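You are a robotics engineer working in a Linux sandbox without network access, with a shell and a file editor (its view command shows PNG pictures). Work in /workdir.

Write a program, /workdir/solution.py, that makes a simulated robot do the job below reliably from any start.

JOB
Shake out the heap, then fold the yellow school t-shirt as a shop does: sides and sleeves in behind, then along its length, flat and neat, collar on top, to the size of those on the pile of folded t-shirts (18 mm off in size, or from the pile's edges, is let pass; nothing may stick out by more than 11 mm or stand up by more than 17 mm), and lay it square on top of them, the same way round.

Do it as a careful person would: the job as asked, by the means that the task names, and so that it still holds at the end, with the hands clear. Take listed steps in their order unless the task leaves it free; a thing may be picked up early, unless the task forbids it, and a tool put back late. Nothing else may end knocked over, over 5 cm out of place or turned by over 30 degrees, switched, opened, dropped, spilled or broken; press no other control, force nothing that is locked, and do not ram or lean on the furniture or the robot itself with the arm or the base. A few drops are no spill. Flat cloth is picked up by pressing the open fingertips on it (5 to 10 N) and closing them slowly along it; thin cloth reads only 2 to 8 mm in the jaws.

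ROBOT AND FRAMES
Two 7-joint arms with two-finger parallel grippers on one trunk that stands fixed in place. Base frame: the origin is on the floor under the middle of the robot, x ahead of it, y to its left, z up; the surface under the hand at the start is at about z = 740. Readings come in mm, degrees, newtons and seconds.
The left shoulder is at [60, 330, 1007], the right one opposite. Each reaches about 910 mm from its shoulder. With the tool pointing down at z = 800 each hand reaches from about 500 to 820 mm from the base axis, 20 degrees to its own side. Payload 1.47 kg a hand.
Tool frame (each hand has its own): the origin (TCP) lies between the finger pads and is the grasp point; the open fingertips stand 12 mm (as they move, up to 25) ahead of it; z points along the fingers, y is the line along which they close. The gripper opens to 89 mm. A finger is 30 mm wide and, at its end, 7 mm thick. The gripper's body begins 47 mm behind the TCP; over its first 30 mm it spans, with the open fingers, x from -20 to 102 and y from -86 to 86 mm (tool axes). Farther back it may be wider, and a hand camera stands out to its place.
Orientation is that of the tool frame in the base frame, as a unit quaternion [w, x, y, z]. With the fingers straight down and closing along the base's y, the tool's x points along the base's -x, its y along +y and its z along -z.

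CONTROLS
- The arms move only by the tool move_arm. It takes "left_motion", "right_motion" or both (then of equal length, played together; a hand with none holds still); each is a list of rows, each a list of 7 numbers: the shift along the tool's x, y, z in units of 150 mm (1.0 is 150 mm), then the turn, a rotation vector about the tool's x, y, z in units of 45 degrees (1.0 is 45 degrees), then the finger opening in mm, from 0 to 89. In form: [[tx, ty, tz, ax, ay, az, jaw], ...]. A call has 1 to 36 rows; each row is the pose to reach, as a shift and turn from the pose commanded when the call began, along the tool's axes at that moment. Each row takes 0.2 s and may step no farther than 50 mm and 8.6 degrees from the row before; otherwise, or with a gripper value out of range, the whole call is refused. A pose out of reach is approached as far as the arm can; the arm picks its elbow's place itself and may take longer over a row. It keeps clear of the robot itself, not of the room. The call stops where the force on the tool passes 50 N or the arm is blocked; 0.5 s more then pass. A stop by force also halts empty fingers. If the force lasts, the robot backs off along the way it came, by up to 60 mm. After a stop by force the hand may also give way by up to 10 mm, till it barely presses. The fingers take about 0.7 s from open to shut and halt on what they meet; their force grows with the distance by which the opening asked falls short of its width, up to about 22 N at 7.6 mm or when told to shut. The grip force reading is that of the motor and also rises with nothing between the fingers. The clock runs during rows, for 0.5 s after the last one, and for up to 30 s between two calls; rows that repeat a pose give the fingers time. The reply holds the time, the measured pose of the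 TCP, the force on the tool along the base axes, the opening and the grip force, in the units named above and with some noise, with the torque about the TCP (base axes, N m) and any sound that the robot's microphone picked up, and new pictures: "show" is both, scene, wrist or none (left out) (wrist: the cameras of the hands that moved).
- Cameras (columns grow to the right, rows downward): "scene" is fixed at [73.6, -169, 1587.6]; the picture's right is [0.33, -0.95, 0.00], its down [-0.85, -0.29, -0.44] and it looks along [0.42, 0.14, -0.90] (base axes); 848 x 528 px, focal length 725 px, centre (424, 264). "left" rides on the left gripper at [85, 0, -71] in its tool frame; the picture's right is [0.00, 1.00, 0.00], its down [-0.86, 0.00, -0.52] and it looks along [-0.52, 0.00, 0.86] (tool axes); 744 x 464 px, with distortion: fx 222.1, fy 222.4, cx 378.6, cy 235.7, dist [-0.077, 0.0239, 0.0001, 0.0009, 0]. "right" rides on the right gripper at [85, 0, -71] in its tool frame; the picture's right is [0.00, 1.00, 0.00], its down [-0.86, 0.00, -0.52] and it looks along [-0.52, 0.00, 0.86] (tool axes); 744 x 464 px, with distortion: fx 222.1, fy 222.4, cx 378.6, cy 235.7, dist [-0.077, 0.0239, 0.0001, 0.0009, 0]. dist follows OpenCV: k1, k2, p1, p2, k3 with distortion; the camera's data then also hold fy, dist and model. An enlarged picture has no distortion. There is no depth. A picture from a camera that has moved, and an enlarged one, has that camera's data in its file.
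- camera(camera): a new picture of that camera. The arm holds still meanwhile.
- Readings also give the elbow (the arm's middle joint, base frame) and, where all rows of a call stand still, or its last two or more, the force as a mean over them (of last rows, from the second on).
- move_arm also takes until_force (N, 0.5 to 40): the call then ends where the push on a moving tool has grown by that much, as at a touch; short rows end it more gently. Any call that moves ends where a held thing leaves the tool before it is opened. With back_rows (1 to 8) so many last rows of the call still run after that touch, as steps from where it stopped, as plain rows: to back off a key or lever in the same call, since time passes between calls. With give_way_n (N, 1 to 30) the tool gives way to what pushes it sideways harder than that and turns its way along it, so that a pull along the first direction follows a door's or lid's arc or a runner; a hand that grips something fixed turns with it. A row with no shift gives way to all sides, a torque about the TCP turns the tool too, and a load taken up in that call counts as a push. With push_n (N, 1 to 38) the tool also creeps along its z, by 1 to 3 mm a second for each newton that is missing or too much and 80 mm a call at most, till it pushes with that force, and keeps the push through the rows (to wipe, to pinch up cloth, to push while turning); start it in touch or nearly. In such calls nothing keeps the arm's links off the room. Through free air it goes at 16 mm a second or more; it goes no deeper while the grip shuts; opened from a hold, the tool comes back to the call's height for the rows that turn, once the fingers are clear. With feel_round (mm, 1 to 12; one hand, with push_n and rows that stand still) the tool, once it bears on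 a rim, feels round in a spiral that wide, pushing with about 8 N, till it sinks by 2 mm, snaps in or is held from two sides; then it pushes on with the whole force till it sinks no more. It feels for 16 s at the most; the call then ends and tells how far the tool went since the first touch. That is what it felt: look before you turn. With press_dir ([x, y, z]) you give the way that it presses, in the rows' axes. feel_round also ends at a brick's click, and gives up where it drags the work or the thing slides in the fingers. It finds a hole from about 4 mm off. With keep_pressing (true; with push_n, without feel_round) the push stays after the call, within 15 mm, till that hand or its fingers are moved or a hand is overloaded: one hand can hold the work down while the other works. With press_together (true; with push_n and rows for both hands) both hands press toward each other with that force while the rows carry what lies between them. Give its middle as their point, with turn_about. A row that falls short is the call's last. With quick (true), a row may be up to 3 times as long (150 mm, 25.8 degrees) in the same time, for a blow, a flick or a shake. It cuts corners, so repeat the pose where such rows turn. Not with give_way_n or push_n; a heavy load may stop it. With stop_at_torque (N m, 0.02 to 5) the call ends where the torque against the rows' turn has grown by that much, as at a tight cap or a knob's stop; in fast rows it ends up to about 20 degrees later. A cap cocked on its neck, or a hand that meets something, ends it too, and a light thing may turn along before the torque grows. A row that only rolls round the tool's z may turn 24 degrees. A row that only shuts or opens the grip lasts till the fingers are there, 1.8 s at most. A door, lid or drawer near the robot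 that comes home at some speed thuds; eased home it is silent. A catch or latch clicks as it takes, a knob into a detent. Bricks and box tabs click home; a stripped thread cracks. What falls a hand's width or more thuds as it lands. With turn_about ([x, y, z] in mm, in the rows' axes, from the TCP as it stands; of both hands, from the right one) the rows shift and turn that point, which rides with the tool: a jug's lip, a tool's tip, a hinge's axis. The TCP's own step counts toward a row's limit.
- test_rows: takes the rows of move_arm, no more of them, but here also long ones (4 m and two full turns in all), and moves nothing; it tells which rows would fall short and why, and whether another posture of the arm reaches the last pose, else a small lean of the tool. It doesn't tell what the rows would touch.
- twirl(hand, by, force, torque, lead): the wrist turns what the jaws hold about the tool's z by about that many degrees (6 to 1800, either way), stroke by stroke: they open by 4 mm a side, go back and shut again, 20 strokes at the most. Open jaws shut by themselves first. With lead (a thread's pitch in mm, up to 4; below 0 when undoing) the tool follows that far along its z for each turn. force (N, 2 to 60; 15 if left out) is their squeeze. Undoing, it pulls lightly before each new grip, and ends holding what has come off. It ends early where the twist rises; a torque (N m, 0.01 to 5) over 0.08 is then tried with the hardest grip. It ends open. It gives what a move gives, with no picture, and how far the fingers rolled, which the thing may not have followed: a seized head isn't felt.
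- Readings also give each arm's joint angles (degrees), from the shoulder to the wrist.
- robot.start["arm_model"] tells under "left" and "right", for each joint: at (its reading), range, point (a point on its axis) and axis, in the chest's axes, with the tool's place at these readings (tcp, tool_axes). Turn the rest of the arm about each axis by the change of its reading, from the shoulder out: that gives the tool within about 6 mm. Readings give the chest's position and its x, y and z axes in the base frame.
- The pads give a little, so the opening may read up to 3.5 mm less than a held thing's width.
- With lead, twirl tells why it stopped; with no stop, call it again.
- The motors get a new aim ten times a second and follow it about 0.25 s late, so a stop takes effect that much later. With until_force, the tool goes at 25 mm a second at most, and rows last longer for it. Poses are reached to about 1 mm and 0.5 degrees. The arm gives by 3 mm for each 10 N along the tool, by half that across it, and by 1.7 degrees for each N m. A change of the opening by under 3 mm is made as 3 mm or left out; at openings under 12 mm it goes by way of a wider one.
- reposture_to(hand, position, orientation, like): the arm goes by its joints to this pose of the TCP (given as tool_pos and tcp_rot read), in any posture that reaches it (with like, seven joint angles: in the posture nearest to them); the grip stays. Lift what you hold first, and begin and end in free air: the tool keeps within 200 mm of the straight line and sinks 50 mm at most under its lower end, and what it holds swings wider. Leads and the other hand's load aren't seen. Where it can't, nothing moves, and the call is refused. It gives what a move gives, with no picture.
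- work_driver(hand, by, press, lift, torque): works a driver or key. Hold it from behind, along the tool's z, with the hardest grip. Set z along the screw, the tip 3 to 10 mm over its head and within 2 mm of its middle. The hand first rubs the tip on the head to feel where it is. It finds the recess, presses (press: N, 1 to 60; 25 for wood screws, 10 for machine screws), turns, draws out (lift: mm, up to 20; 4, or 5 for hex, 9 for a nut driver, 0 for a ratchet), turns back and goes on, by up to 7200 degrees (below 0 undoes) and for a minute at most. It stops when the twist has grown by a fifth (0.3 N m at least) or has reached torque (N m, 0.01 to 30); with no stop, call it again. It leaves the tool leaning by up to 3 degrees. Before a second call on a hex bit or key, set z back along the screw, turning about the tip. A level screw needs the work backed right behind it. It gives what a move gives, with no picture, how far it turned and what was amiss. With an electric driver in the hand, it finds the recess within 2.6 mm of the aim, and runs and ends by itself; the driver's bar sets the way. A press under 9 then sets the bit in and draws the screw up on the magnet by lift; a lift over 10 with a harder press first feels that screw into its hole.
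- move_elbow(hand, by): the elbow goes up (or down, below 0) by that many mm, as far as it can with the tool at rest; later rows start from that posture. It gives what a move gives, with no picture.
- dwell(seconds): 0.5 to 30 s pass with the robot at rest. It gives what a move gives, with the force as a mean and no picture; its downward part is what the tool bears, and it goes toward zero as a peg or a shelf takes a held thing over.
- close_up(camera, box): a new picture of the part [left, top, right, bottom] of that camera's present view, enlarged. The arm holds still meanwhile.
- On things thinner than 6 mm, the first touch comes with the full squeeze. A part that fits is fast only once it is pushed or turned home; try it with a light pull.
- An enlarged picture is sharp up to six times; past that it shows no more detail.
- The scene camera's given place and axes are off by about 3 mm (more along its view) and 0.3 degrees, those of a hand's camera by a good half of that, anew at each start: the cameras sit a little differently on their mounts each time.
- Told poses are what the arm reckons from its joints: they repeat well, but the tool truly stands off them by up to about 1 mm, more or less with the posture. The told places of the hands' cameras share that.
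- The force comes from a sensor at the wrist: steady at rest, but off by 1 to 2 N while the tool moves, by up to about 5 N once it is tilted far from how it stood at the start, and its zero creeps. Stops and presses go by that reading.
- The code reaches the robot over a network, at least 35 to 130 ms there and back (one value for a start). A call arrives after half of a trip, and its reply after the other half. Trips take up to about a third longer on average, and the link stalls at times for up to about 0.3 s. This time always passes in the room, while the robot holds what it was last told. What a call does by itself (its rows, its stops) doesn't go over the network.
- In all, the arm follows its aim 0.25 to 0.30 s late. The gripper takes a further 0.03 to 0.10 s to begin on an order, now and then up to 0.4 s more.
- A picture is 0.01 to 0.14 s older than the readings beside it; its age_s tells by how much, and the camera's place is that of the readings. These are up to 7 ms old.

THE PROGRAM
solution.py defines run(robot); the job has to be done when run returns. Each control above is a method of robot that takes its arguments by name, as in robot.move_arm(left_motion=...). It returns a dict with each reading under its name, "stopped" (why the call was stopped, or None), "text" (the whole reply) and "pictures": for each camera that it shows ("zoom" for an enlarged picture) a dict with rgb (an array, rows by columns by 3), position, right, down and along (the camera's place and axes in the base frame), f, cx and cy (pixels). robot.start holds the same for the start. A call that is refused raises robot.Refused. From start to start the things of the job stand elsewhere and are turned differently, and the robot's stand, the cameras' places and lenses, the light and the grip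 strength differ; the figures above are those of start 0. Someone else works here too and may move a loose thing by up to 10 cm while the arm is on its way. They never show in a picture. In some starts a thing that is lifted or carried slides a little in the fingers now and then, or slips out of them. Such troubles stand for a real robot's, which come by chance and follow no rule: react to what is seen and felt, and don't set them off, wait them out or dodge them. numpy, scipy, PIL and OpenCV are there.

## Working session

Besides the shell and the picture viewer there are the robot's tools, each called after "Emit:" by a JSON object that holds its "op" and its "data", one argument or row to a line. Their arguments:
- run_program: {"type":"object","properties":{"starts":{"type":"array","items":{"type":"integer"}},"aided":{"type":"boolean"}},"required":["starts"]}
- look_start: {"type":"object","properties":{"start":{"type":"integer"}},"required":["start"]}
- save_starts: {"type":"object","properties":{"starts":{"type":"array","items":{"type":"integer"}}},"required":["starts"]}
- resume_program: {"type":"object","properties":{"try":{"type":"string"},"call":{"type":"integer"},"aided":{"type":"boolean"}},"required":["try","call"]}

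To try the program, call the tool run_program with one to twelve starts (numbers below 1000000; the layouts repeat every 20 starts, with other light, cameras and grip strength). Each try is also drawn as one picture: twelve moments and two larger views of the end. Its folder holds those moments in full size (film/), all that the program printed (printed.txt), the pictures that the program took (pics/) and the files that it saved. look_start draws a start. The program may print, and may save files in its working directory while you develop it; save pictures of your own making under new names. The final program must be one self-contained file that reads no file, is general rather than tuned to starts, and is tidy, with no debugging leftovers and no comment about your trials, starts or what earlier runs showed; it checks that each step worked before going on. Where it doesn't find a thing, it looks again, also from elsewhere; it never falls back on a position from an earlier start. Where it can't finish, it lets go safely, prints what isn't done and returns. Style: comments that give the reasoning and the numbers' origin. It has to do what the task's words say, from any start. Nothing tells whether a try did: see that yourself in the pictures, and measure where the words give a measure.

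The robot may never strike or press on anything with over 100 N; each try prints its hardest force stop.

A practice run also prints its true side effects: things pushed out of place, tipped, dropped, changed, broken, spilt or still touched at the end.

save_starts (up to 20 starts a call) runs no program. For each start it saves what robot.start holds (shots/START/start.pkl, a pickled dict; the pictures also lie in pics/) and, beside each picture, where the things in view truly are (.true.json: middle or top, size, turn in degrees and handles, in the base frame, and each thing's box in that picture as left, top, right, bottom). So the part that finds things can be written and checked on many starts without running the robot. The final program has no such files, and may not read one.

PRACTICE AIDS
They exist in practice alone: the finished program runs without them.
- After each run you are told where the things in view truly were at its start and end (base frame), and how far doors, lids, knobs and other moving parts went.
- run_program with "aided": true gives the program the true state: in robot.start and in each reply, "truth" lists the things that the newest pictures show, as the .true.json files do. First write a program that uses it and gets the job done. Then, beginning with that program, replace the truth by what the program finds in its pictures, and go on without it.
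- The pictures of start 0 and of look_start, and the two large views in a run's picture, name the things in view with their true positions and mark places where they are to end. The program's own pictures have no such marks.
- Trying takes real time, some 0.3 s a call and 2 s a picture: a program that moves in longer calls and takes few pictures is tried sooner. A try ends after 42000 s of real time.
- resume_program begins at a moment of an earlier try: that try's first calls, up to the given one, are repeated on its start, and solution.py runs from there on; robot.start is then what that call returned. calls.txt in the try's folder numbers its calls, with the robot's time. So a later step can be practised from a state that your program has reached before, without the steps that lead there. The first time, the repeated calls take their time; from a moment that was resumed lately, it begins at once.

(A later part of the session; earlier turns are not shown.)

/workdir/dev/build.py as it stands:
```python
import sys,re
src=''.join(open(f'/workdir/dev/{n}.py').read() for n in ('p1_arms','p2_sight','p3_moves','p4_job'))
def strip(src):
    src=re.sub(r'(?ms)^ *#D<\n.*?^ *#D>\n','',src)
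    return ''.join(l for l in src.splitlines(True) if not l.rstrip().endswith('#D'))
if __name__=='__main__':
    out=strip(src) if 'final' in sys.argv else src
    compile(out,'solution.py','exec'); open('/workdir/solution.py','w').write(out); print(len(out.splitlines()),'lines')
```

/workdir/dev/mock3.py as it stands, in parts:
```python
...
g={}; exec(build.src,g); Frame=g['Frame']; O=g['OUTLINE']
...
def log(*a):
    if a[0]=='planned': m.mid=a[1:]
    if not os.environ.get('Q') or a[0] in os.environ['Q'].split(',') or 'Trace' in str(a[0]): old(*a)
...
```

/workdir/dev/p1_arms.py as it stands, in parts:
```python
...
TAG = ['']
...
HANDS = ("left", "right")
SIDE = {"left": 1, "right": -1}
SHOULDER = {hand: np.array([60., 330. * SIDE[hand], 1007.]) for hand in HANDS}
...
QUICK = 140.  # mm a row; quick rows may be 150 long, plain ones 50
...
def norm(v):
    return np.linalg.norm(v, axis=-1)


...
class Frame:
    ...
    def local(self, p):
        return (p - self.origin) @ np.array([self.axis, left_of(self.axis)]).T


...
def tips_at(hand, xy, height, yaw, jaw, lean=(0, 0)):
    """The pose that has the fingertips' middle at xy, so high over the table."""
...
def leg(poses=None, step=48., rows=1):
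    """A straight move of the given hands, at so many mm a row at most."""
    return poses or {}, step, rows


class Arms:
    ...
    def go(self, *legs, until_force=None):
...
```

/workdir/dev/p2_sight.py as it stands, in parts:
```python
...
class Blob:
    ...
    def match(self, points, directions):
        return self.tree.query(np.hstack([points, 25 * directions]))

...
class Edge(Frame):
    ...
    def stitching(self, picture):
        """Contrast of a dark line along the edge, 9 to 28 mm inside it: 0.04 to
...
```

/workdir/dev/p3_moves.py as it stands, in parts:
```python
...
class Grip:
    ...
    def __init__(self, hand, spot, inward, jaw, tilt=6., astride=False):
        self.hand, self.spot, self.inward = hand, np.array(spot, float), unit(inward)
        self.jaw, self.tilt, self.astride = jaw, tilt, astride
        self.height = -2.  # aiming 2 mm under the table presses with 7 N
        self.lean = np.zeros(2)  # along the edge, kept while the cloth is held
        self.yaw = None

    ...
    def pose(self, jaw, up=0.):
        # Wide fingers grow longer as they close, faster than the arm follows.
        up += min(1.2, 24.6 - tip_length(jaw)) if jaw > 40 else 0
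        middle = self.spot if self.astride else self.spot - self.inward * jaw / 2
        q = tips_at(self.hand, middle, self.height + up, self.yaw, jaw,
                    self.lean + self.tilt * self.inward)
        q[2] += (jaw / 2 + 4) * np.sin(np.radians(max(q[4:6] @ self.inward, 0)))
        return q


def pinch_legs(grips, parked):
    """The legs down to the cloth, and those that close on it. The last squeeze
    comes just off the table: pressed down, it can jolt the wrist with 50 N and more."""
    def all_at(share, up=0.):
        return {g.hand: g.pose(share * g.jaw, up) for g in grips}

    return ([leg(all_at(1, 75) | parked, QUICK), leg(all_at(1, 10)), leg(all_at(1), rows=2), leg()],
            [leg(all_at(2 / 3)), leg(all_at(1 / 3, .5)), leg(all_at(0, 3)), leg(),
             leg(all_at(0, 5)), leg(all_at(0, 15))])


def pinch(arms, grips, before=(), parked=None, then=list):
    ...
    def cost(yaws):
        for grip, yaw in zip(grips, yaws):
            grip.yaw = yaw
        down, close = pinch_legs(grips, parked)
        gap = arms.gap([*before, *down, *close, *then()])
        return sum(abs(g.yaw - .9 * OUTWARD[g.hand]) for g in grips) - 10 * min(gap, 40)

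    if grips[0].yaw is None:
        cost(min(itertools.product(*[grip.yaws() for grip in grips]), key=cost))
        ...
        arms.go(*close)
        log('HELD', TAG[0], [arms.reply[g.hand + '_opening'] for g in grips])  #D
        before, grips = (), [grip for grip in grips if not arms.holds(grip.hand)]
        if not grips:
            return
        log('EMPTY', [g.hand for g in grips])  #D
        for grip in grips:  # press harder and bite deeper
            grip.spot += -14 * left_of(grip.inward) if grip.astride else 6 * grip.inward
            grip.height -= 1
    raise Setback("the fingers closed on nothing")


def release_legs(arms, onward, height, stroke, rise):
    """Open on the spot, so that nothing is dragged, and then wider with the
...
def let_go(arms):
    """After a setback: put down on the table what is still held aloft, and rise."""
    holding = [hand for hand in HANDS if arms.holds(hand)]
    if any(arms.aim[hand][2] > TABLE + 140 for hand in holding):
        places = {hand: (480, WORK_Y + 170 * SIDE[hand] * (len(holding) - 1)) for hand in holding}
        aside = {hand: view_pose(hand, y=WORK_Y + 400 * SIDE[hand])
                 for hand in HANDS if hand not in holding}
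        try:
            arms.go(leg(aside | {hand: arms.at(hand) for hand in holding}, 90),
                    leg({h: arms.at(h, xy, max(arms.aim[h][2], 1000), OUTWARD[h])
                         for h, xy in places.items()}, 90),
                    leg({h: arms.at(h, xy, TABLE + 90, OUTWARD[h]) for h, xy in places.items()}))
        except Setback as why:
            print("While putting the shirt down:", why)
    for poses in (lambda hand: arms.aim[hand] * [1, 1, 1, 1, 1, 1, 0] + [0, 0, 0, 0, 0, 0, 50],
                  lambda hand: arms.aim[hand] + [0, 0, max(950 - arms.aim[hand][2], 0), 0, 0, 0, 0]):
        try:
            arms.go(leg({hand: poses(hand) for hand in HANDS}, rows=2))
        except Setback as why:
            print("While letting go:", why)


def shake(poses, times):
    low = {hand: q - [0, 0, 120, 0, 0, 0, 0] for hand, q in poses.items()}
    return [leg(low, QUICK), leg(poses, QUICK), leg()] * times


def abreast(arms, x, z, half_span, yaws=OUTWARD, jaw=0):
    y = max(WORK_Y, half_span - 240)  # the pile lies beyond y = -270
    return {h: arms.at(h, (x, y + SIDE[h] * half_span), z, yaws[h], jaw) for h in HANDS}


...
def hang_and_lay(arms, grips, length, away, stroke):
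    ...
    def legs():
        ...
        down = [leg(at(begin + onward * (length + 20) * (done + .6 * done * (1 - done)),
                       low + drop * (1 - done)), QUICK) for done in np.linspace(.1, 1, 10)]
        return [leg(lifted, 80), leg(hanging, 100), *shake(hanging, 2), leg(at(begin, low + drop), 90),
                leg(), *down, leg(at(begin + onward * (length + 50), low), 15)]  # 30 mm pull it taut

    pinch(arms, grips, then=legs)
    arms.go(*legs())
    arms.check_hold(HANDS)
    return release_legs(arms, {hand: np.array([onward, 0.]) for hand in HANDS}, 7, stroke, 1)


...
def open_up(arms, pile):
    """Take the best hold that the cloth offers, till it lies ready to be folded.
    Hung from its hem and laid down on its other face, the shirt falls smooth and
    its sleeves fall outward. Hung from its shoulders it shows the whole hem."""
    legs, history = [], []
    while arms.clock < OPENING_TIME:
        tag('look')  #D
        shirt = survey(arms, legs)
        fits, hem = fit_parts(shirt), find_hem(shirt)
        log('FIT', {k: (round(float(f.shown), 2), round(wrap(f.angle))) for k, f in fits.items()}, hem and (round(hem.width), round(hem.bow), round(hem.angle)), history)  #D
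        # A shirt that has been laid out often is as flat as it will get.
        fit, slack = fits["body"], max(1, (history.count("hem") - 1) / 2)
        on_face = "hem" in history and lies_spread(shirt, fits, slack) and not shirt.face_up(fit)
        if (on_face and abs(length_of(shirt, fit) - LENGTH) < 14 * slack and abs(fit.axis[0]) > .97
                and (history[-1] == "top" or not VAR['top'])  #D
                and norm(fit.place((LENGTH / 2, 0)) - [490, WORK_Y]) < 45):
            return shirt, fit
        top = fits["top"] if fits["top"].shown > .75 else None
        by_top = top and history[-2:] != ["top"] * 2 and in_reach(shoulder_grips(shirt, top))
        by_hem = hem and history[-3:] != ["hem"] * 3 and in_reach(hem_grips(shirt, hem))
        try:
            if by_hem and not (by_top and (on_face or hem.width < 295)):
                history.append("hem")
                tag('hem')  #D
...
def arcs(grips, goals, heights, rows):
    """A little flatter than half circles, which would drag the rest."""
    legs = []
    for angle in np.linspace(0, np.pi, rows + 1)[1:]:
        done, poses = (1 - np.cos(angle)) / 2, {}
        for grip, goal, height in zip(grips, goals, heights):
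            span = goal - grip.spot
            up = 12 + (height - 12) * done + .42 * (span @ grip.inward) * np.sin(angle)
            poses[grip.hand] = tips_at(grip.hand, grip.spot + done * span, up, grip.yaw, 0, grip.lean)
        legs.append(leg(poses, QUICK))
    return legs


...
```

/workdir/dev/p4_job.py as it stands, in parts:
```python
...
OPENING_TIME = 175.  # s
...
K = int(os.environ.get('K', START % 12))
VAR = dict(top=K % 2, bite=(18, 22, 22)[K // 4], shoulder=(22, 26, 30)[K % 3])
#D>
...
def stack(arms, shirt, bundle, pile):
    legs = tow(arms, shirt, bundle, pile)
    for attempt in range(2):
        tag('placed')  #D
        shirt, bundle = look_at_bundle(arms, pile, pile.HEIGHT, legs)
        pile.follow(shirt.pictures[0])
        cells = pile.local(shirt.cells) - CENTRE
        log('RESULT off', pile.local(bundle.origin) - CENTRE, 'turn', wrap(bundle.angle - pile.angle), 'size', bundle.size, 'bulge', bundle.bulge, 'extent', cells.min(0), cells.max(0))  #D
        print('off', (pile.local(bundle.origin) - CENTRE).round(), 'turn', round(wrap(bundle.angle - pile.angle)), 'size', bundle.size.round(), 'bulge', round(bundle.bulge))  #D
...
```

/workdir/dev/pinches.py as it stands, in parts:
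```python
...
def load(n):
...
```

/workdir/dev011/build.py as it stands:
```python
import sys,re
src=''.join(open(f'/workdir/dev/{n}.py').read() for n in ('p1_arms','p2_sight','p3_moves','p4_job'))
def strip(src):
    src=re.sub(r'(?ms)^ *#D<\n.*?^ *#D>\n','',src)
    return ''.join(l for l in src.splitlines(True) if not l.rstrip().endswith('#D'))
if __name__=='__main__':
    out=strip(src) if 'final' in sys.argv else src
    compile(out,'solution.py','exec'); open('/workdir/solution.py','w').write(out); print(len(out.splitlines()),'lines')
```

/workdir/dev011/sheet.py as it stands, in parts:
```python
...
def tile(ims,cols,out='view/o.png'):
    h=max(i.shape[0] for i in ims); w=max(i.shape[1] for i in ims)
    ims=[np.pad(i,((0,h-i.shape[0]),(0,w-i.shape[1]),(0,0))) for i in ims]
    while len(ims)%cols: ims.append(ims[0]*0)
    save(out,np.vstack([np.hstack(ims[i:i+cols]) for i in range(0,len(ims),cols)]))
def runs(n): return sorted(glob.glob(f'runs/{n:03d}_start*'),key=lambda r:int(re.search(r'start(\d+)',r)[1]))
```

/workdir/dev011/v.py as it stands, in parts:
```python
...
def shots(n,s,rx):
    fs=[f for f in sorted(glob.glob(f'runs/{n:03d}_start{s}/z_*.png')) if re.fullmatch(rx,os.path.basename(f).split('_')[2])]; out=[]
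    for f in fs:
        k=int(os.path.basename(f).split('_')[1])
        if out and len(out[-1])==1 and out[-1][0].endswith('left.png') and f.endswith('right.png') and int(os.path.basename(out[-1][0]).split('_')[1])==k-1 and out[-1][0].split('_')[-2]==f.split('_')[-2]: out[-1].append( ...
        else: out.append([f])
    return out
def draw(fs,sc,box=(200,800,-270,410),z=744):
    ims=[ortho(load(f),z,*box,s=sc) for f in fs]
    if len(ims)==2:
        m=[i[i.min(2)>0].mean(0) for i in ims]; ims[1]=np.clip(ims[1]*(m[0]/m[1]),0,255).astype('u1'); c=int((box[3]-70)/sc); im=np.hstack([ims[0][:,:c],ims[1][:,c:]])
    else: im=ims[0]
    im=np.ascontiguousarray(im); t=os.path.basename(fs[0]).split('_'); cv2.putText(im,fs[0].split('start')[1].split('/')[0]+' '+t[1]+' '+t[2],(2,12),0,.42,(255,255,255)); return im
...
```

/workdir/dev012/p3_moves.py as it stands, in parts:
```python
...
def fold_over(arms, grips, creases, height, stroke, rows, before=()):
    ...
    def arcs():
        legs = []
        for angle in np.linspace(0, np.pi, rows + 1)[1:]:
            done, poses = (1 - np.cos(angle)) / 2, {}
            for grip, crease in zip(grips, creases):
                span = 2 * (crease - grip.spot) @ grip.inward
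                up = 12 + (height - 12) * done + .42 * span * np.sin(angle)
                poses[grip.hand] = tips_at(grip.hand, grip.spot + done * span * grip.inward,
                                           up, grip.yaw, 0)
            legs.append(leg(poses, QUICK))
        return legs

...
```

View /workdir/view/o.png

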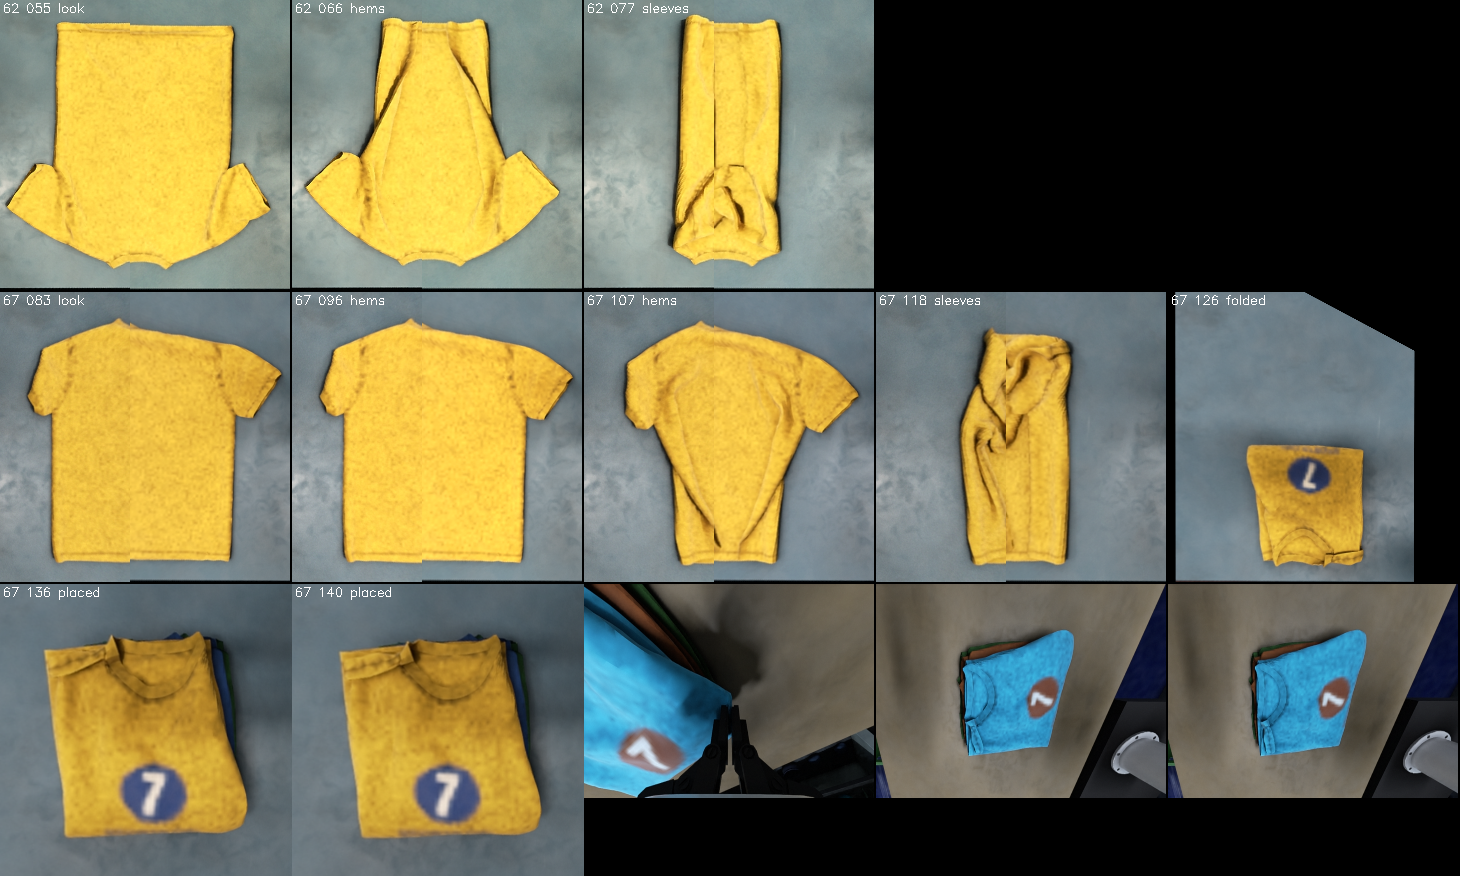

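```bash
cd /workdir; python - <<'E'
s=open('dev/p3_moves.py').read()
def rep(a,b):
    global s
    assert s.count(a)==1,(s.count(a),a); s=s.replace(a,b)
rep("""        self.height = -2.  # aiming 2 mm under the table presses with 7 N
        self.lean = np.zeros(2)  # along the edge, kept while the cloth is held
""","""        # Aiming 2 mm under the table presses with about 5 N. Close to its shoulder
        # the arm is so stiff that it bounces on the bare table, so there it only grazes.
        self.height = np.interp(norm(self.spot - SHOULDER[hand][:2]), [420, 520], [-.2, -2])
""")
rep("""        q = tips_at(self.hand, middle, self.height + up, self.yaw, jaw,
                    self.lean + self.tilt * self.inward)
""","""        q = tips_at(self.hand, middle, self.height + up, self.yaw, jaw, self.tilt * self.inward)
""")
rep(", grip.yaw, 0, grip.lean)",", grip.yaw, 0)")
rep('''    """The legs down to the cloth, and those that close on it. The last squeeze
    comes just off the table: pressed down, it can jolt the wrist with 50 N and more."""''',
'''    """The legs to just over the cloth, those that sweep it up, and those that
    squeeze it, which is done off the table."""''')
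rep("""    return ([leg(all_at(1, 75) | parked, QUICK), leg(all_at(1, 10)), leg(all_at(1), rows=2), leg()],
            [leg(all_at(2 / 3)), leg(all_at(1 / 3, .5)), leg(all_at(0, 3)), leg(),
             leg(all_at(0, 5)), leg(all_at(0, 15))])
""","""    return ([leg(all_at(1, 75) | parked, QUICK), leg(all_at(1, 7))],
            [leg(all_at(1), rows=2), leg(all_at(2 / 3)), leg(all_at(1 / 3, 1))],
            [leg(all_at(0, 3)), leg(), leg(all_at(0, 8))])
""")
rep("""        down, close = pinch_legs(grips, parked)
        gap = arms.gap([*before, *down, *close, *then()])
""","""        gap = arms.gap([*before, *itertools.chain(*pinch_legs(grips, parked)), *then()])
""")
rep("""        down, close = pinch_legs(grips, parked)
        arms.go(*before, *down)
        log('PRESS', TAG[0], [arms.reply[g.hand + '_contact_force'][2] for g in grips])  #D
        arms.go(*close)
""","""        down, sweep, squeeze = pinch_legs(grips, parked)
        arms.go(*before, *down)
        log('PRESS', TAG[0], [arms.reply[g.hand + '_contact_force'][2] for g in grips])  #D
        arms.go(*sweep, *squeeze, until_force=20)
        if arms.reply["stopped"]:
            log('BOUNCE', TAG[0])  #D
            arms.go(*squeeze)
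""")
rep("grip.height -= 1\n","grip.height -= .4\n")
rep("""    return release_legs(arms, {hand: np.array([onward, 0.]) for hand in HANDS}, 7, stroke, 1)
""","""    legs = release_legs(arms, {hand: np.array([onward, 0.]) for hand in HANDS}, 7, stroke, 1)
    # A finger may be inside the hem; it comes out only if the hands give slack.
    clear = {hand: q + [0, -14 * SIDE[hand], 0, 0, 0, 0, 0] for hand, q in legs[-1][0].items()}
    return [*legs[:-1], leg(clear, QUICK),
            leg({hand: q + [0, -10 * SIDE[hand], 90, 0, 0, 0, 0] for hand, q in clear.items()}, QUICK)]
""")
rep("""    for poses in (lambda hand: arms.aim[hand] * [1, 1, 1, 1, 1, 1, 0] + [0, 0, 0, 0, 0, 0, 50],
                  lambda hand: arms.aim[hand] + [0, 0, max(950 - arms.aim[hand][2], 0), 0, 0, 0, 0]):
        try:
            arms.go(leg({hand: poses(hand) for hand in HANDS}, rows=2))
        except Setback as why:
            print("While letting go:", why)
""","""    try:
        arms.go(leg({hand: np.r_[arms.aim[hand][:6], 50] for hand in HANDS}, rows=2),
                leg({hand: np.r_[q[:2], max(q[2], 950), q[3:6], 50] for hand, q in arms.aim.items()}))
        # Open hands that pull on each other have the cloth hooked on their fingers.
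        if all(abs(arms.reply[hand + "_contact_force"][1]) > 5 for hand in HANDS):
            slack = abreast(arms, 480, 1000, 110, jaw=20)
            arms.go(leg(slack), *shake(slack, 3))
    except Setback as why:
        print("While letting go:", why)
""")
rep("    legs, history = [], []\n    while arms.clock < OPENING_TIME:","    legs, history, deadline = [], [], arms.clock + OPENING_TIME\n    history += ['hem'] * (arms.clock > 40)  #D\n    while arms.clock < deadline:")
rep("                and (history[-1] == \"top\" or not VAR['top'])  #D\n","")
open('dev/p3_moves.py','w').write(s)
s=open('dev/p4_job.py').read()
rep("VAR = dict(top=K % 2, bite=(18, 22, 22)[K // 4], shoulder=(22, 26, 30)[K % 3])","VAR = dict(bite=24, shoulder=24)")
rep("    for attempt in range(2):","    for attempt in range(1):")
open('dev/p4_job.py','w').write(s)
E
python dev/build.py; K=0 CASE=0 ST=3 Q=TOW,SETBACK python dev/mock3.py | tail -4; sed -n '52,58p' runs/014_start62/calls.txt | cut -c1-150
```

```text
1248 lines
TOW 60 620 620 steer 40 stretch 0 strike 0 over 0 run 630
off [15.  7.] turn 3 size [239. 213.] bulge 1
clock 108
52 106.1 s move_arm
53 113.8 s move_arm
54 116.6 s move_arm
55 116.8 s close_up
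56 116.9 s close_up
57 120.1 s move_arm
58 121.9 s move_arm
```

Emit:
{"op": "resume_program", "data": {
  "try": "014_start62",
  "call": 56,
  "aided": true
}}

```text
start 62: the program ran to its end; ended at 193 s after 47 calls; force stops 1, the hardest at 58 N; side effects: none; picture: runs/016_start62/film.png
truly, at the start (base frame, mm): yellow school t-shirt middle [400.0, -58.0, 777.0], its own corners (two of the hem, then the upper outer ends) [[388.0, 10.0, 742.0], [418.0, -35.0, 742.0], [410.0, -168.0, 741.0], [337.0, -44.0, 745.0]], the middle of its top edge [393.0, -92.0, 798.0], 16% lying open; folded blue t-shirt middle [401.0, -440.0, 771.0], turned -95.0 degrees; folded green t-shirt middle [406.0, -446.0, 750.0], turned -98.0 degrees
truly, at the end (base frame, mm): yellow school t-shirt middle [392.0, -443.0, 793.0], its own corners (two of the hem, then the upper outer ends) [[530.0, -404.0, 789.0], [502.0, -478.0, 794.0], [389.0, -542.0, 794.0], [391.0, -473.0, 786.0]], the middle of its top edge [504.0, -458.0, 790.0], 30% lying open; folded blue t-shirt middle [401.0, -440.0, 771.0], turned -95.0 degrees; folded green t-shirt middle [406.0, -446.0, 750.0], turned -98.0 degrees
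off [ 2. -1.] turn -2 size [240. 221.] bulge 7
```

```bash
cd /workdir; ls runs | tail -2; d=$(ls -d runs/016*); grep -hE '^(FIT|HELD|BOUNCE|EMPTY|SETBACK|WIDTHS|BOX|RESULT|TOW|own|SNAP (folded|placed)|BLUE|Trace)' $d/log.txt | cut -c1-230
```

```text
015_start63
016_start62
BLUE [401.0, -440.0, 771.0] -5.0
BOX [399.2, -442.8] 82.2 size [199.9, 225.0] out lo [3.6, 4.2] out hi [6.7, 2.8]
BOX [399.0, -442.7] -6.3 size [225.5, 200.4] out lo [3.1, 3.8] out hi [3.0, 4.9]
FIT {'top': (1.0, 0), 'body': (1.0, -1)} (347, 6, 0) ['hem']
HELD hemfold [2.4]
HELD hemfold [2.4]
HELD sleevefold [2.4]
HELD sleevefold [2.4]
BOX [497.7, 43.0] -0.9 size [474.1, 205.2] out lo [12.7, 6.2] out hi [7.6, 2.7]
WIDTHS [(99, 111), (102, 106), (101, 105), (98, 106), (101, 105), (100, 106), (101, 107), (100, 106), (99, 105)]
HELD length [1.9, 2.4]
SNAP folded n 36 own [[724.0, 94.0, 755.0], [725.0, 18.0, 757.0], [617.0, -52.0, 755.0], [604.0, 9.0, 745.0]] neck [723.0, 44.0, 759.0] open 0.3 top 782.0 mid [606.0, 40.0, 753.0]
BOX [614.5, 43.9] 0.0 size [231.0, 214.1] out lo [2.0, 3.9] out hi [1.0, 6.0]
BOX [397.2, -442.6] 82.3 size [199.7, 223.9] out lo [3.4, 6.4] out hi [6.7, 3.1]
BOX [397.2, -442.8] -6.0 size [224.5, 200.7] out lo [3.5, 3.2] out hi [4.7, 4.6]
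own [-84.3, -81.2]
TOW 60 620 620 steer 35 stretch 0 strike 0 over 0 run 631
HELD tow [6.4]
SNAP placed n 45 own [[530.0, -404.0, 789.0], [502.0, -478.0, 794.0], [389.0, -542.0, 794.0], [391.0, -473.0, 786.0]] neck [504.0, -458.0, 790.0] open 0.3 top 817.0 mid [392.0, -443.0, 793.0]
BOX [402.2, -442.0] -8.1 size [239.6, 221.2] out lo [3.4, 3.6] out hi [7.3, 3.4]
RESULT off [1.9, -0.6] turn -2.1 size [239.6, 221.2] bulge 7.3 extent [-124.6, -118.4] [132.4, 112.1]
```

```bash
cd /workdir; d=runs/016_start62; grep -E '^  #' $d/log.txt | awk '{for(i=1;i<=NF;i++){if($i=="dt")a+=$(i+1); if($i=="real")b+=$(i+1)}} END{print a,b}'; ls -l --time-style=full-iso $d/z_* | sed -n '1p;$p' | cut -c30-120; grep -B6 -A4 'passed its' $d/log.txt | cut -c1-200; cat > dev/r.py <<'E'
"""r.py RUN start: the later stages of one try"""
import sys; sys.path.insert(0,'/workdir/dev')
from v import *
n,s=int(sys.argv[1]),int(sys.argv[2]); ims=[]
L=open(f'runs/{n:03d}_start{s}/log.txt').read(); B=[float(x) for x in re.search(r'BLUE \[(.*?), (.*?),',L).groups()]
for f in shots(n,s,'sleeves')[-1:]: ims.append(draw(f,1.4,(220,760,-130,210)))
for f in shots(n,s,'folded'):
    m=[float(x) for x in re.search(r'SNAP folded.*mid \[(.*?), (.*?),',L).groups()]; ims.append(draw(f,.9,(m[0]-170,m[0]+170,m[1]-170,m[1]+170),755))
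for f in shots(n,s,'placed'): ims.append(draw(f,.9,(B[0]-170,B[0]+170,B[1]-170,B[1]+170),795))
tile(ims,4)
E
python dev/r.py 16 62
```

```text
70.9 1301
95 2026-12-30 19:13:20.457266894 +0000 runs/016_start62/z_004_pile_right.json
97 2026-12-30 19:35:42.023523837 +0000 runs/016_start62/z_047_stereo_right.png
```

View /workdir/view/o.png

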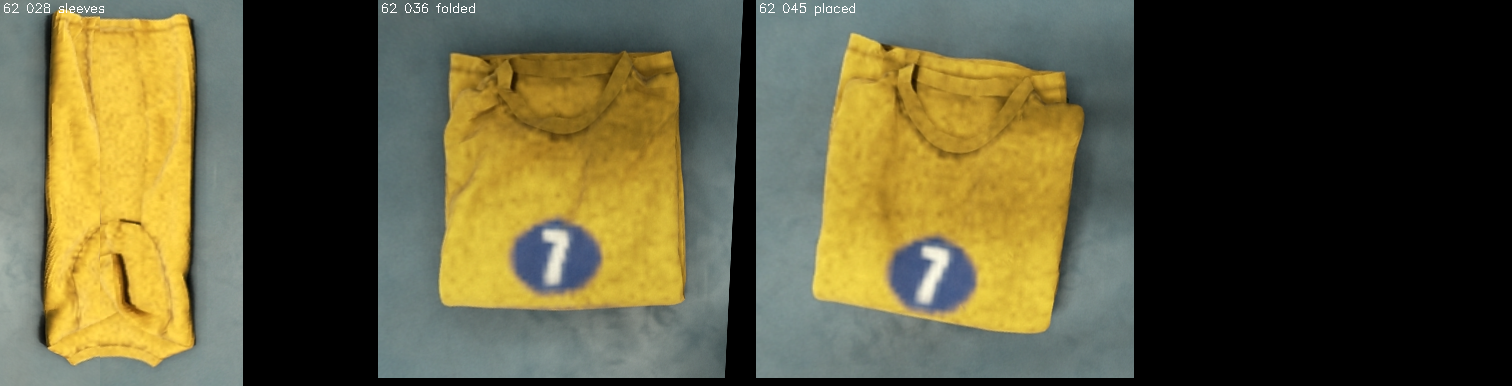

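View /workdir/runs/016_start62/film.png

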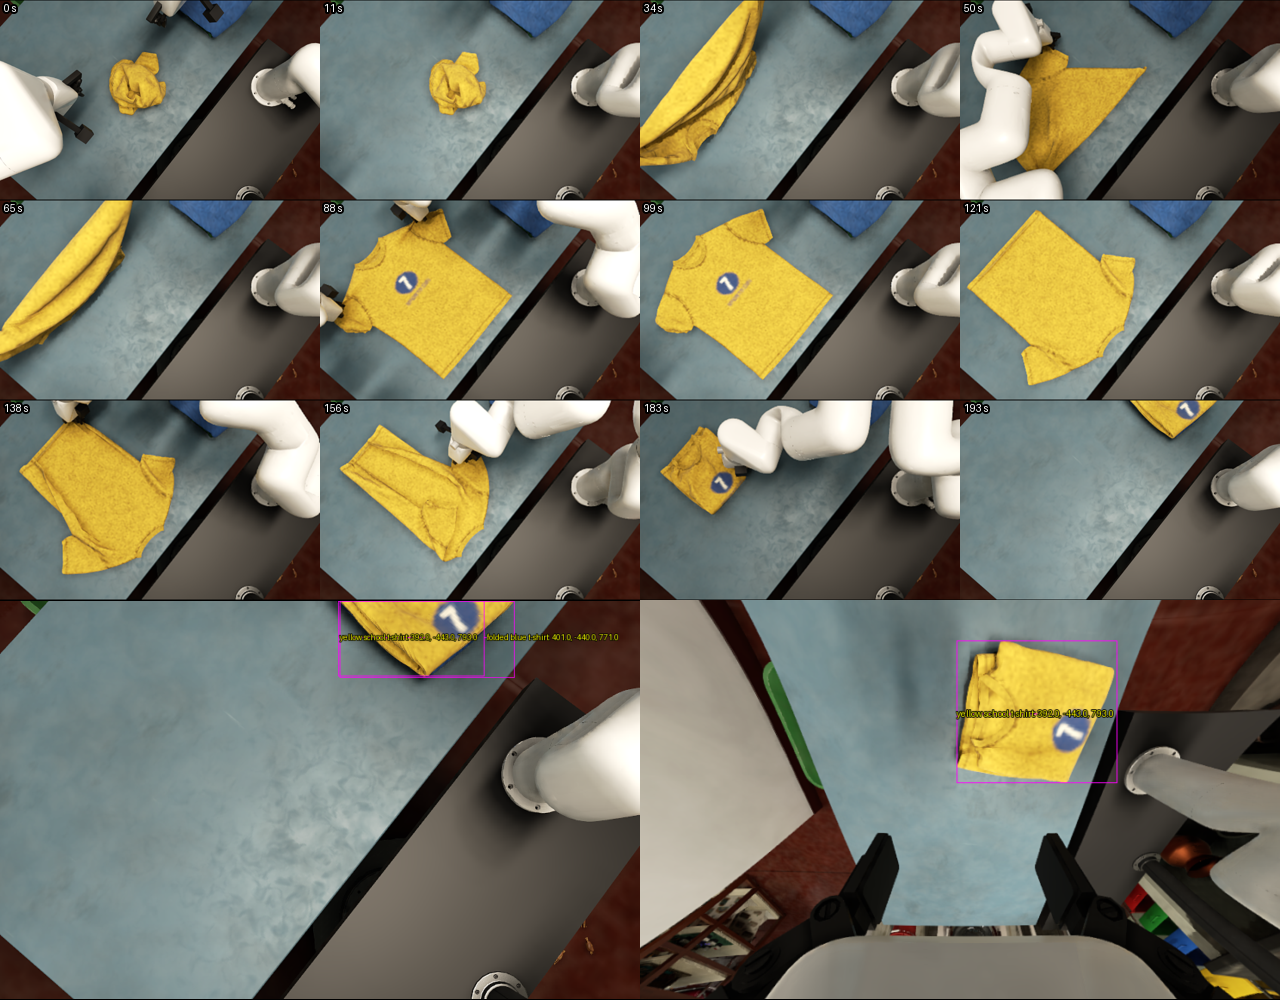

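```bash
cd /workdir
cat dev/sheet.py | head -40; cat > dev/t_open.py <<'E'
import sys,pickle,ast; sys.path.insert(0,'/workdir/dev')
from v import *
import build
from multiprocessing import Pool
g={}; exec(build.src,g); g['log']=lambda *a:None
def pic(f):
    p={k:np.array(v) for k,v in json.load(open(f[:-3]+'json')).items()}; p['rgb']=cv2.imread(f)[...,::-1]; return p
def items(ns):
    out=[]
    for n in ns:
        for r in runs(n):
            s=r.split('start')[1]; L=open(r+'/log.txt').read()
            for fs in shots(n,s,'look'):
                if len(fs)<2: continue
                k=int(os.path.basename(fs[0]).split('_')[1]); m=re.search(rf'SNAP look n (?:{k}|{k+1}) own (\[\[.*?\]\]) neck (\[.*?\])',L)
                if m: out.append((n,s,k,fs,np.array(ast.literal_eval(m[1])),np.array(ast.literal_eval(m[2]))))
    return out
def one(it):
    n,s,k,fs,own,neck=it; sh=g['Shirt']([pic(f) for f in fs]); h=g['find_hem'](sh)
    if h is None: return f'{n} {s} {k} none true width {np.linalg.norm(own[0,:2]-own[1,:2]):.0f}',0
    loc=h.local(own[:2,:2]); st=max(h.stitching(p) for p in sh.pictures); bad=abs(loc[:,0]).max()>45
    return f'{n} {s} {k} w {h.width:.0f} bow {h.bow:.0f} corner {h.cornered:.0f} st {st:.3f} ang {h.angle:.0f} true {loc.round().tolist()}'+' BAD'*int(bad),1+bad
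if __name__=='__main__':
    R=Pool(2).map(one,items([12,14])); print(np.bincount([r[1] for r in R]))
    for t,k in R:
        if k==2 or (k==0 and float(t.split()[-1])>230 and float(t.split()[-1])<360) or (k==1 and (float(t.split()[4])<322 or float(t.split()[6])>13 or float(t.split()[10])<.045)): print(t)
E
python dev/t_open.py
```

```text
import sys,glob; sys.path.insert(0,'/workdir/dev')
from vis import *
def sheet(files,out='view/o.png',w=400,cols=4,orth=False,box=(180,920,-420,500)):
    ims=[]
    for f in files:
        p=load(f)
        im=ortho(p,742,*box,s=(box[3]-box[2])/w) if orth else cv2.resize(p['rgb'],(w,int(w*.623)),interpolation=cv2.INTER_AREA)
        im=np.ascontiguousarray(im); t=f.split('/'); cv2.putText(im,t[1][-7:]+' '+t[-1][:-4],(2,12),0,.42,(255,80,255),1); ims.append(im)
    ims=[i[:ims[0].shape[0],:ims[0].shape[1]] for i in ims]
    while len(ims)%cols: ims.append(ims[0]*0)
    save(out,np.vstack([np.hstack(ims[i:i+cols]) for i in range(0,len(ims),cols)]))
import re,os
def snaps(run):
    out={}
    for l in open(run+'/log.txt'):
        m=re.match(r'SNAP (.*) n (\d+) own (.*) neck (.*) open (.*) top',l)
        if m: out[m[1]]=dict(n=int(m[2]),own=eval(m[3]),neck=eval(m[4]),open=m[5])
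    return out
def fused(files,w=380,box=(180,860,-300,440),pts=None,label=''):
    s=(box[3]-box[2])/w; ims=[ortho(load(f),744,*box,s=s) for f in files]
    sc=[cv2.blur((np.minimum(i[...,0],i[...,1]).astype('f4')-i[...,2]>40).astype('f4'),(1,1))+.1*(i.max(2)>60) for i in ims]
    tot=[(x>.5).sum() for x in sc]; im=ims[int(np.argmax(tot))].copy()
    for k,p in enumerate(pts or []):
        c=(int((box[3]-p[1])/s),int((box[1]-p[0])/s)); cv2.circle(im,c,2,(255,0,0),-1); cv2.putText(im,'0123n'[k],(c[0]+3,c[1]),0,.45,(255,0,0),1)
    cv2.putText(im,label,(2,12),0,.45,(255,255,255),1); return im
def tile(ims,cols,out='view/o.png'):
    h=max(i.shape[0] for i in ims); w=max(i.shape[1] for i in ims)
    ims=[np.pad(i,((0,h-i.shape[0]),(0,w-i.shape[1]),(0,0))) for i in ims]
    while len(ims)%cols: ims.append(ims[0]*0)
    save(out,np.vstack([np.hstack(ims[i:i+cols]) for i in range(0,len(ims),cols)]))
def runs(n): return sorted(glob.glob(f'runs/{n:03d}_start*'),key=lambda r:int(re.search(r'start(\d+)',r)[1]))
[ 44 110   2]
12 48 18 none true width 262
12 48 28 w 316 bow 4 corner 48 st 0.063 ang 0 true [[-18.0, -175.0], [-1.0, 161.0]]
12 48 38 w 302 bow 2 corner 37 st 0.074 ang 180 true [[-8.0, 151.0], [-28.0, -176.0]]
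12 51 18 w 318 bow 6 corner 53 st 0.128 ang 7 true [[-1.0, -154.0], [-7.0, 165.0]]
12 51 28 w 331 bow 14 corner 57 st 0.097 ang -180 true [[0.0, 169.0], [-3.0, -169.0]]
12 52 23 w 311 bow 6 corner 31 st 0.284 ang -179 true [[-20.0, 187.0], [-20.0, -147.0]]
12 53 18 w 285 bow 7 corner 49 st 0.100 ang 21 true [[-35.0, 128.0], [-4.0, -149.0]]
12 53 23 w 287 bow 5 corner 47 st 0.064 ang -179 true [[-25.0, -134.0], [-9.0, 137.0]]
12 53 28 w 321 bow 4 corner 57 st 0.099 ang 1 true [[-1.0, 158.0], [3.0, -161.0]]
12 53 43 w 322 bow 15 corner 52 st 0.089 ang 1 true [[4.0, 163.0], [3.0, -155.0]]
12 54 18 w 272 bow 14 corner 51 st 0.121 ang 12 true [[-47.0, 116.0], [-4.0, -120.0]] BAD
12 54 23 none true width 253
12 54 33 w 299 bow 7 corner 44 st 0.078 ang 2 true [[-30.0, 167.0], [-28.0, -158.0]]
12 54 48 none true width 350
12 55 18 w 275 bow 6 corner 55 st 0.135 ang 16 true [[-19.0, 99.0], [-1.0, -124.0]]
12 55 23 w 260 bow 9 corner 45 st 0.148 ang 178 true [[-4.0, -93.0], [-33.0, 131.0]]
12 55 28 w 268 bow 13 corner 53 st 0.164 ang 4 true [[-13.0, 104.0], [-14.0, -127.0]]
12 55 35 w 273 bow 12 corner 53 st 0.108 ang 5 true [[-13.0, 106.0], [-15.0, -131.0]]
12 55 45 w 319 bow 5 corner 55 st 0.126 ang 178 true [[-16.0, -168.0], [-7.0, 154.0]]
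12 57 18 none true width 262
12 57 30 none true width 240
12 58 18 w 310 bow 5 corner 55 st 0.142 ang 14 true [[-7.0, 138.0], [-1.0, -152.0]]
12 58 23 w 316 bow 6 corner 57 st 0.078 ang -180 true [[-10.0, -138.0], [-7.0, 151.0]]
12 58 48 none true width 338
14 60 20 none true width 282
14 60 48 w 308 bow 9 corner 51 st 0.118 ang 57 true [[5.0, -147.0], [5.0, 152.0]]
14 60 54 w 314 bow 15 corner 43 st 0.085 ang -176 true [[-5.0, 151.0], [4.0, -155.0]]
14 60 60 w 312 bow 10 corner 55 st 0.134 ang -2 true [[-6.0, -142.0], [7.0, 148.0]]
14 62 20 none true width 297
14 62 34 none true width 327
14 63 20 w 304 bow 14 corner 56 st 0.131 ang 10 true [[-7.0, 130.0], [-2.0, -133.0]]
14 63 26 w 372 bow 12 corner 45 st 0.039 ang -91 true [[-286.0, -173.0], [-14.0, -164.0]] BAD
14 63 68 w 317 bow 19 corner 50 st 0.139 ang -59 true [[-2.0, -141.0], [-6.0, 143.0]]
14 64 20 w 289 bow 9 corner 56 st 0.152 ang 12 true [[-13.0, 112.0], [-5.0, -122.0]]
14 64 26 w 278 bow 3 corner 56 st 0.100 ang 180 true [[-36.0, -128.0], [-14.0, 116.0]]
14 65 59 w 316 bow 12 corner 33 st 0.120 ang -180 true [[8.0, 162.0], [-6.0, -184.0]]
14 65 68 w 319 bow 14 corner 42 st 0.122 ang -179 true [[5.0, 165.0], [-7.0, -177.0]]
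14 66 20 w 281 bow 8 corner 55 st 0.150 ang 11 true [[-11.0, 83.0], [-1.0, -142.0]]
14 66 26 w 272 bow 4 corner 56 st 0.120 ang 177 true [[-4.0, -86.0], [-3.0, 139.0]]
14 66 35 w 271 bow 5 corner 55 st 0.123 ang 176 true [[-3.0, -85.0], [-2.0, 137.0]]
14 66 44 w 268 bow 7 corner 54 st 0.077 ang 177 true [[-3.0, -82.0], [-1.0, 128.0]]
14 67 44 w 327 bow 7 corner 56 st 0.034 ang -178 true [[-5.0, 153.0], [-6.0, -158.0]]
14 68 20 none true width 287
14 68 35 w 332 bow 14 corner 53 st 0.097 ang 166 true [[4.0, 170.0], [-3.0, -155.0]]
14 69 91 none true width 263
14 70 20 w 336 bow 17 corner 44 st 0.111 ang -43 true [[-6.0, -117.0], [-23.0, 151.0]]
14 70 26 none true width 237
14 70 40 none true width 264
14 70 54 none true width 296
14 71 73 w 349 bow 18 corner 54 st 0.046 ang -179 true [[-7.0, -179.0], [3.0, 173.0]]
```

```bash
cd /workdir; python - <<'E'
import glob,re
for d in sorted(glob.glob('runs/014_start*')):
    L=open(d+'/log.txt').read().split('\n'); H=None
    for i,l in enumerate(L):
        if l.startswith('PINCH'): x=re.search(r'\[(\d+)\.0',l)[1]; H=None
        if l.startswith('HELD hem ') or l.startswith('HELD shoulders'): H=l[5:]
        if l.startswith('FIT') and H:
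            m=re.match(r"FIT \{'top': (\(.*?\)), 'body': (\(.*?\))\} (None|\(.*?\))",l); f=next((x for x in L[i+1:i+3] if x.startswith('FLAT')),''); fa=next((x for x in L[i+1:i+4] if x.startswith('FACE')),'')
            print(d[-2:],'x',x,H,'T',m[1],'B',m[2],'H',m[3],' '.join(f.split()[2:8]),fa[5:]); H=None
E
```

```text
60 x 344 hem [3.9, 2.0] T (0.8, -167) B (0.18, -174) H (314, 15, -176) 468.1 span -164.5 274.6 outside 2720.0 
60 x 263 hem [3.5, 2.0] T (0.82, -2) B (0.41, 1) H (312, 10, -2) 477.1 span -200.0 241.3 outside 1252.0 
60 x 719 hem [2.0, 2.3] T (0.53, 175) B (0.27, -179) H (322, 11, 177) 483.0 span -238.6 164.8 outside 1372.0 
62 x 381 shoulders [2.4, 2.4] T (1.0, 180) B (1.0, -179) H (340, 5, 178)  
62 x 265 hem [1.9, 1.9] T (1.0, 0) B (1.0, -1) H (348, 3, -1) 484.1 span -257.4 268.7 outside 1008.0 badge 0.0 neck 0.0
63 x 574 hem [2.0, 2.0] T (0.36, 178) B (0.24, 180) H (372, 12, -91) 488.2 span -244.6 147.7 outside 736.0 
64 x 567 hem [3.0, 4.6] T (0.85, -179) B (0.41, -178) H (278, 3, 180) 483.3 span -258.6 241.5 outside 1192.0 
64 x 635 shoulders [2.3, 2.7] T (0.21, -177) B (0.85, 179) H (328, 8, -178) 449.3 span -257.7 258.0 outside 8472.0 
64 x 374 shoulders [2.3, 2.3] T (1.0, -179) B (1.0, -180) H (348, 6, 180) 482.9 span -273.5 264.6 outside 2736.0 badge 0.0 neck 0.0
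65 x 614 hem [3.6, 2.4] T (0.97, -179) B (1.0, -180) H (325, 12, -179) 480.9 span -204.5 255.7 outside 544.0 
65 x 607 shoulders [3.1, 3.1] T (0.95, 180) B (1.0, 178) H (326, 12, -179) 476.3 span -222.7 268.0 outside 2136.0 
65 x 637 shoulders [3.1, 2.4] T (1.0, 179) B (1.0, 178) H (339, 8, 179) 477.6 span -240.5 268.7 outside 1980.0 badge 0.0 neck 0.0
66 x 565 hem [3.9, 2.8] T (0.62, 177) B (0.37, 175) H (272, 4, 177) 484.9 span -146.5 241.8 outside 756.0 
67 x 615 hem [2.0, 2.0] T (0.97, -178) B (1.0, -179) H (340, 3, -178) 492.9 span -203.4 274.0 outside 2968.0 
67 x 629 shoulders [3.3, 2.9] T (0.97, 179) B (1.0, 179) H (347, 7, 180) 484.7 span -210.9 274.2 outside 3320.0 
67 x 641 shoulders [4.4, 3.3] T (0.54, 177) B (0.86, 179) H (343, 7, -179) 476.2 span -230.5 274.7 outside 5340.0 badge 0.0 neck 0.0
68 x 363 shoulders [4.3, 2.3] T (0.36, 177) B (0.61, 168) H (331, 9, 166)  
68 x 350 hem [4.3, 4.9] T (1.0, 1) B (1.0, -1) H (339, 4, 1) 490.6 span -253.3 256.8 outside 1496.0 badge 3636.0 neck 0.0
68 x 727 hem [3.6, 2.3] T (1.0, 178) B (1.0, -179) H (335, 7, 179) 485.1 span -271.2 205.1 outside 2132.0 
68 x 655 shoulders [2.3, 2.9] T (1.0, -178) B (1.0, -177) H (349, 3, -178) 486.1 span -270.4 233.1 outside 2492.0 
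69 x 629 hem [4.1, 3.3] T (0.79, -178) B (1.0, -180) H (338, 9, -179) 485.7 span -258.6 237.4 outside 552.0 
69 x 627 shoulders [3.3, 3.0] T (0.15, -176) B (0.63, -178) H (347, 4, -179) 470.4 span -251.2 270.3 outside 3620.0 
70 x 520 hem [2.0, 5.2] T (0.23, -141) B (0.4, -121) H None 365.3 span -160.9 156.4 outside 592.0 
70 x 364 shoulders [2.8, 2.8] T (1.0, 179) B (1.0, -179) H (332, 4, 178) 481.8 span -266.6 265.4 outside 2592.0 badge 4252.0 neck 0.0
71 x 605 hem [2.7, 2.4] T (0.93, 177) B (1.0, 179) H (331, 7, 180) 487.9 span -191.0 248.4 outside 488.0 
71 x 279 hem [3.3, 2.7] T (1.0, 0) B (1.0, -1) H (338, 10, 0) 481.1 span -270.1 268.0 outside 2252.0 badge 3768.0 neck 0.0
71 x 721 hem [3.6, 3.6] T (0.54, -179) B (0.88, 179) H (337, 9, -179) 487.6 span -262.0 220.4 outside 628.0 
71 x 347 shoulders [3.6, 5.1] T (0.7, 1) B (0.83, -3) H (353, 4, 0) 397.7 span -258.5 254.2 outside 6692.0 
71 x 637 hem [3.6, 2.1] T (1.0, -177) B (1.0, -177) H (344, 7, 179) 474.5 span -243.1 258.6 outside 356.0 badge 3956.0 neck 0.0
```

```bash
cd /workdir; python - <<'E'
import glob,re
for n in (12,14):
  out=[]
  for d in sorted(glob.glob(f'runs/0{n}_start*')):
    L=open(d+'/log.txt').read().split('\n'); cur=None
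    for i,l in enumerate(L):
        if l.startswith('PINCH'): cur=l.split()[1]; c=None
        m=re.match(r'  #\d+ rows (\d+) t \S+ dt (\S+)',l)
        if m and cur=='hem' and int(m[1])>24: c=(int(m[1]),float(m[2]),re.search(r'\[(\d+)',L[i+1])[1])
        if l.startswith('FLAT') and cur=='hem' and c:
            f=l.split(); b=re.search(r"'body': \((.*?),",L[i-1])[1]
            if float(b)>.8: out.append((c[2],d[-2:],c[0],round(c[1]-.2*c[0],1),f[4],f[5]))
            c=None
  print(n); [print('  ',*o) for o in sorted(out)]
E
grep -n -A14 'def legs' dev012/p3_moves.py | head -40; grep -n 'begin, onward' dev012/p3_moves.py
```

```text
12
   310 48 30 1.5 -266.1 264.0
   310 49 29 1.5 -264.7 255.4
   310 50 29 1.5 -261.0 267.0
   310 51 31 1.4 -206.9 199.3
   310 51 31 1.4 -263.5 234.7
   310 52 30 1.5 -265.1 264.9
   310 53 30 1.3 -218.1 208.4
   310 53 30 1.3 -238.0 253.6
   310 55 30 1.4 -227.3 233.8
   310 56 29 1.4 -269.1 263.2
   310 58 29 1.4 -219.6 243.4
   310 59 30 1.4 -267.5 268.5
   705 48 28 1.6 -263.4 262.8
   705 53 29 1.3 -211.3 257.7
   705 53 29 1.5 -258.2 261.9
   705 54 29 1.8 -268.6 261.6
   705 54 29 2.3 -211.9 246.8
   705 54 29 2.5 -215.4 266.1
   705 55 29 1.5 -223.7 258.6
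   705 57 29 1.4 -212.5 204.9
   705 57 29 1.5 -268.4 269.7
   705 58 29 1.5 -220.9 251.5
   705 58 29 1.6 -223.4 221.0
   705 58 29 1.7 -269.8 260.3
14
   269 65 30 1.6 -204.5 255.7
   269 67 30 1.7 -203.4 274.0
   269 68 30 1.6 -271.2 205.1
   269 69 30 1.7 -258.6 237.4
   269 71 30 1.5 -243.1 258.6
   269 71 30 1.5 -262.0 220.4
   269 71 30 1.6 -191.0 248.4
   721 62 29 1.9 -257.4 268.7
   721 68 29 1.7 -253.3 256.8
   721 71 29 2.5 -270.1 268.0
182:    def legs():
183-        # The pinches are turned so that the line between them lies along y.
184-        turn = wrap(90 - heading(grips[0].spot - grips[1].spot))
185-        yaws = {grip.hand: grip.yaw + turn for grip in grips}
186-
187-        def at(x, z):
188-            return abreast(arms, x, z, half, yaws)
189-
190-        hanging = at(470, TABLE + length + 70)
191-        lifted = {g.hand: pose(g.hand, g.spot + .3 * ([470, WORK_Y] - middle), 930, g.yaw, 0)
192-                  for g in grips}
193-        # The hands come down in a slight bow. Straight down the slope would crumple
194-        # the tail; a fuller bow would make it slide on and leave a pleat.
195-        down = [leg(at(begin + onward * (length + 30) * (done + VAR['bow'] * done * (1 - done)),
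196-                       low + drop * (1 - done)), QUICK) for done in np.linspace(.1, 1, 10)]
179:    begin, onward = (215, 1) if away else (800, -1)
```

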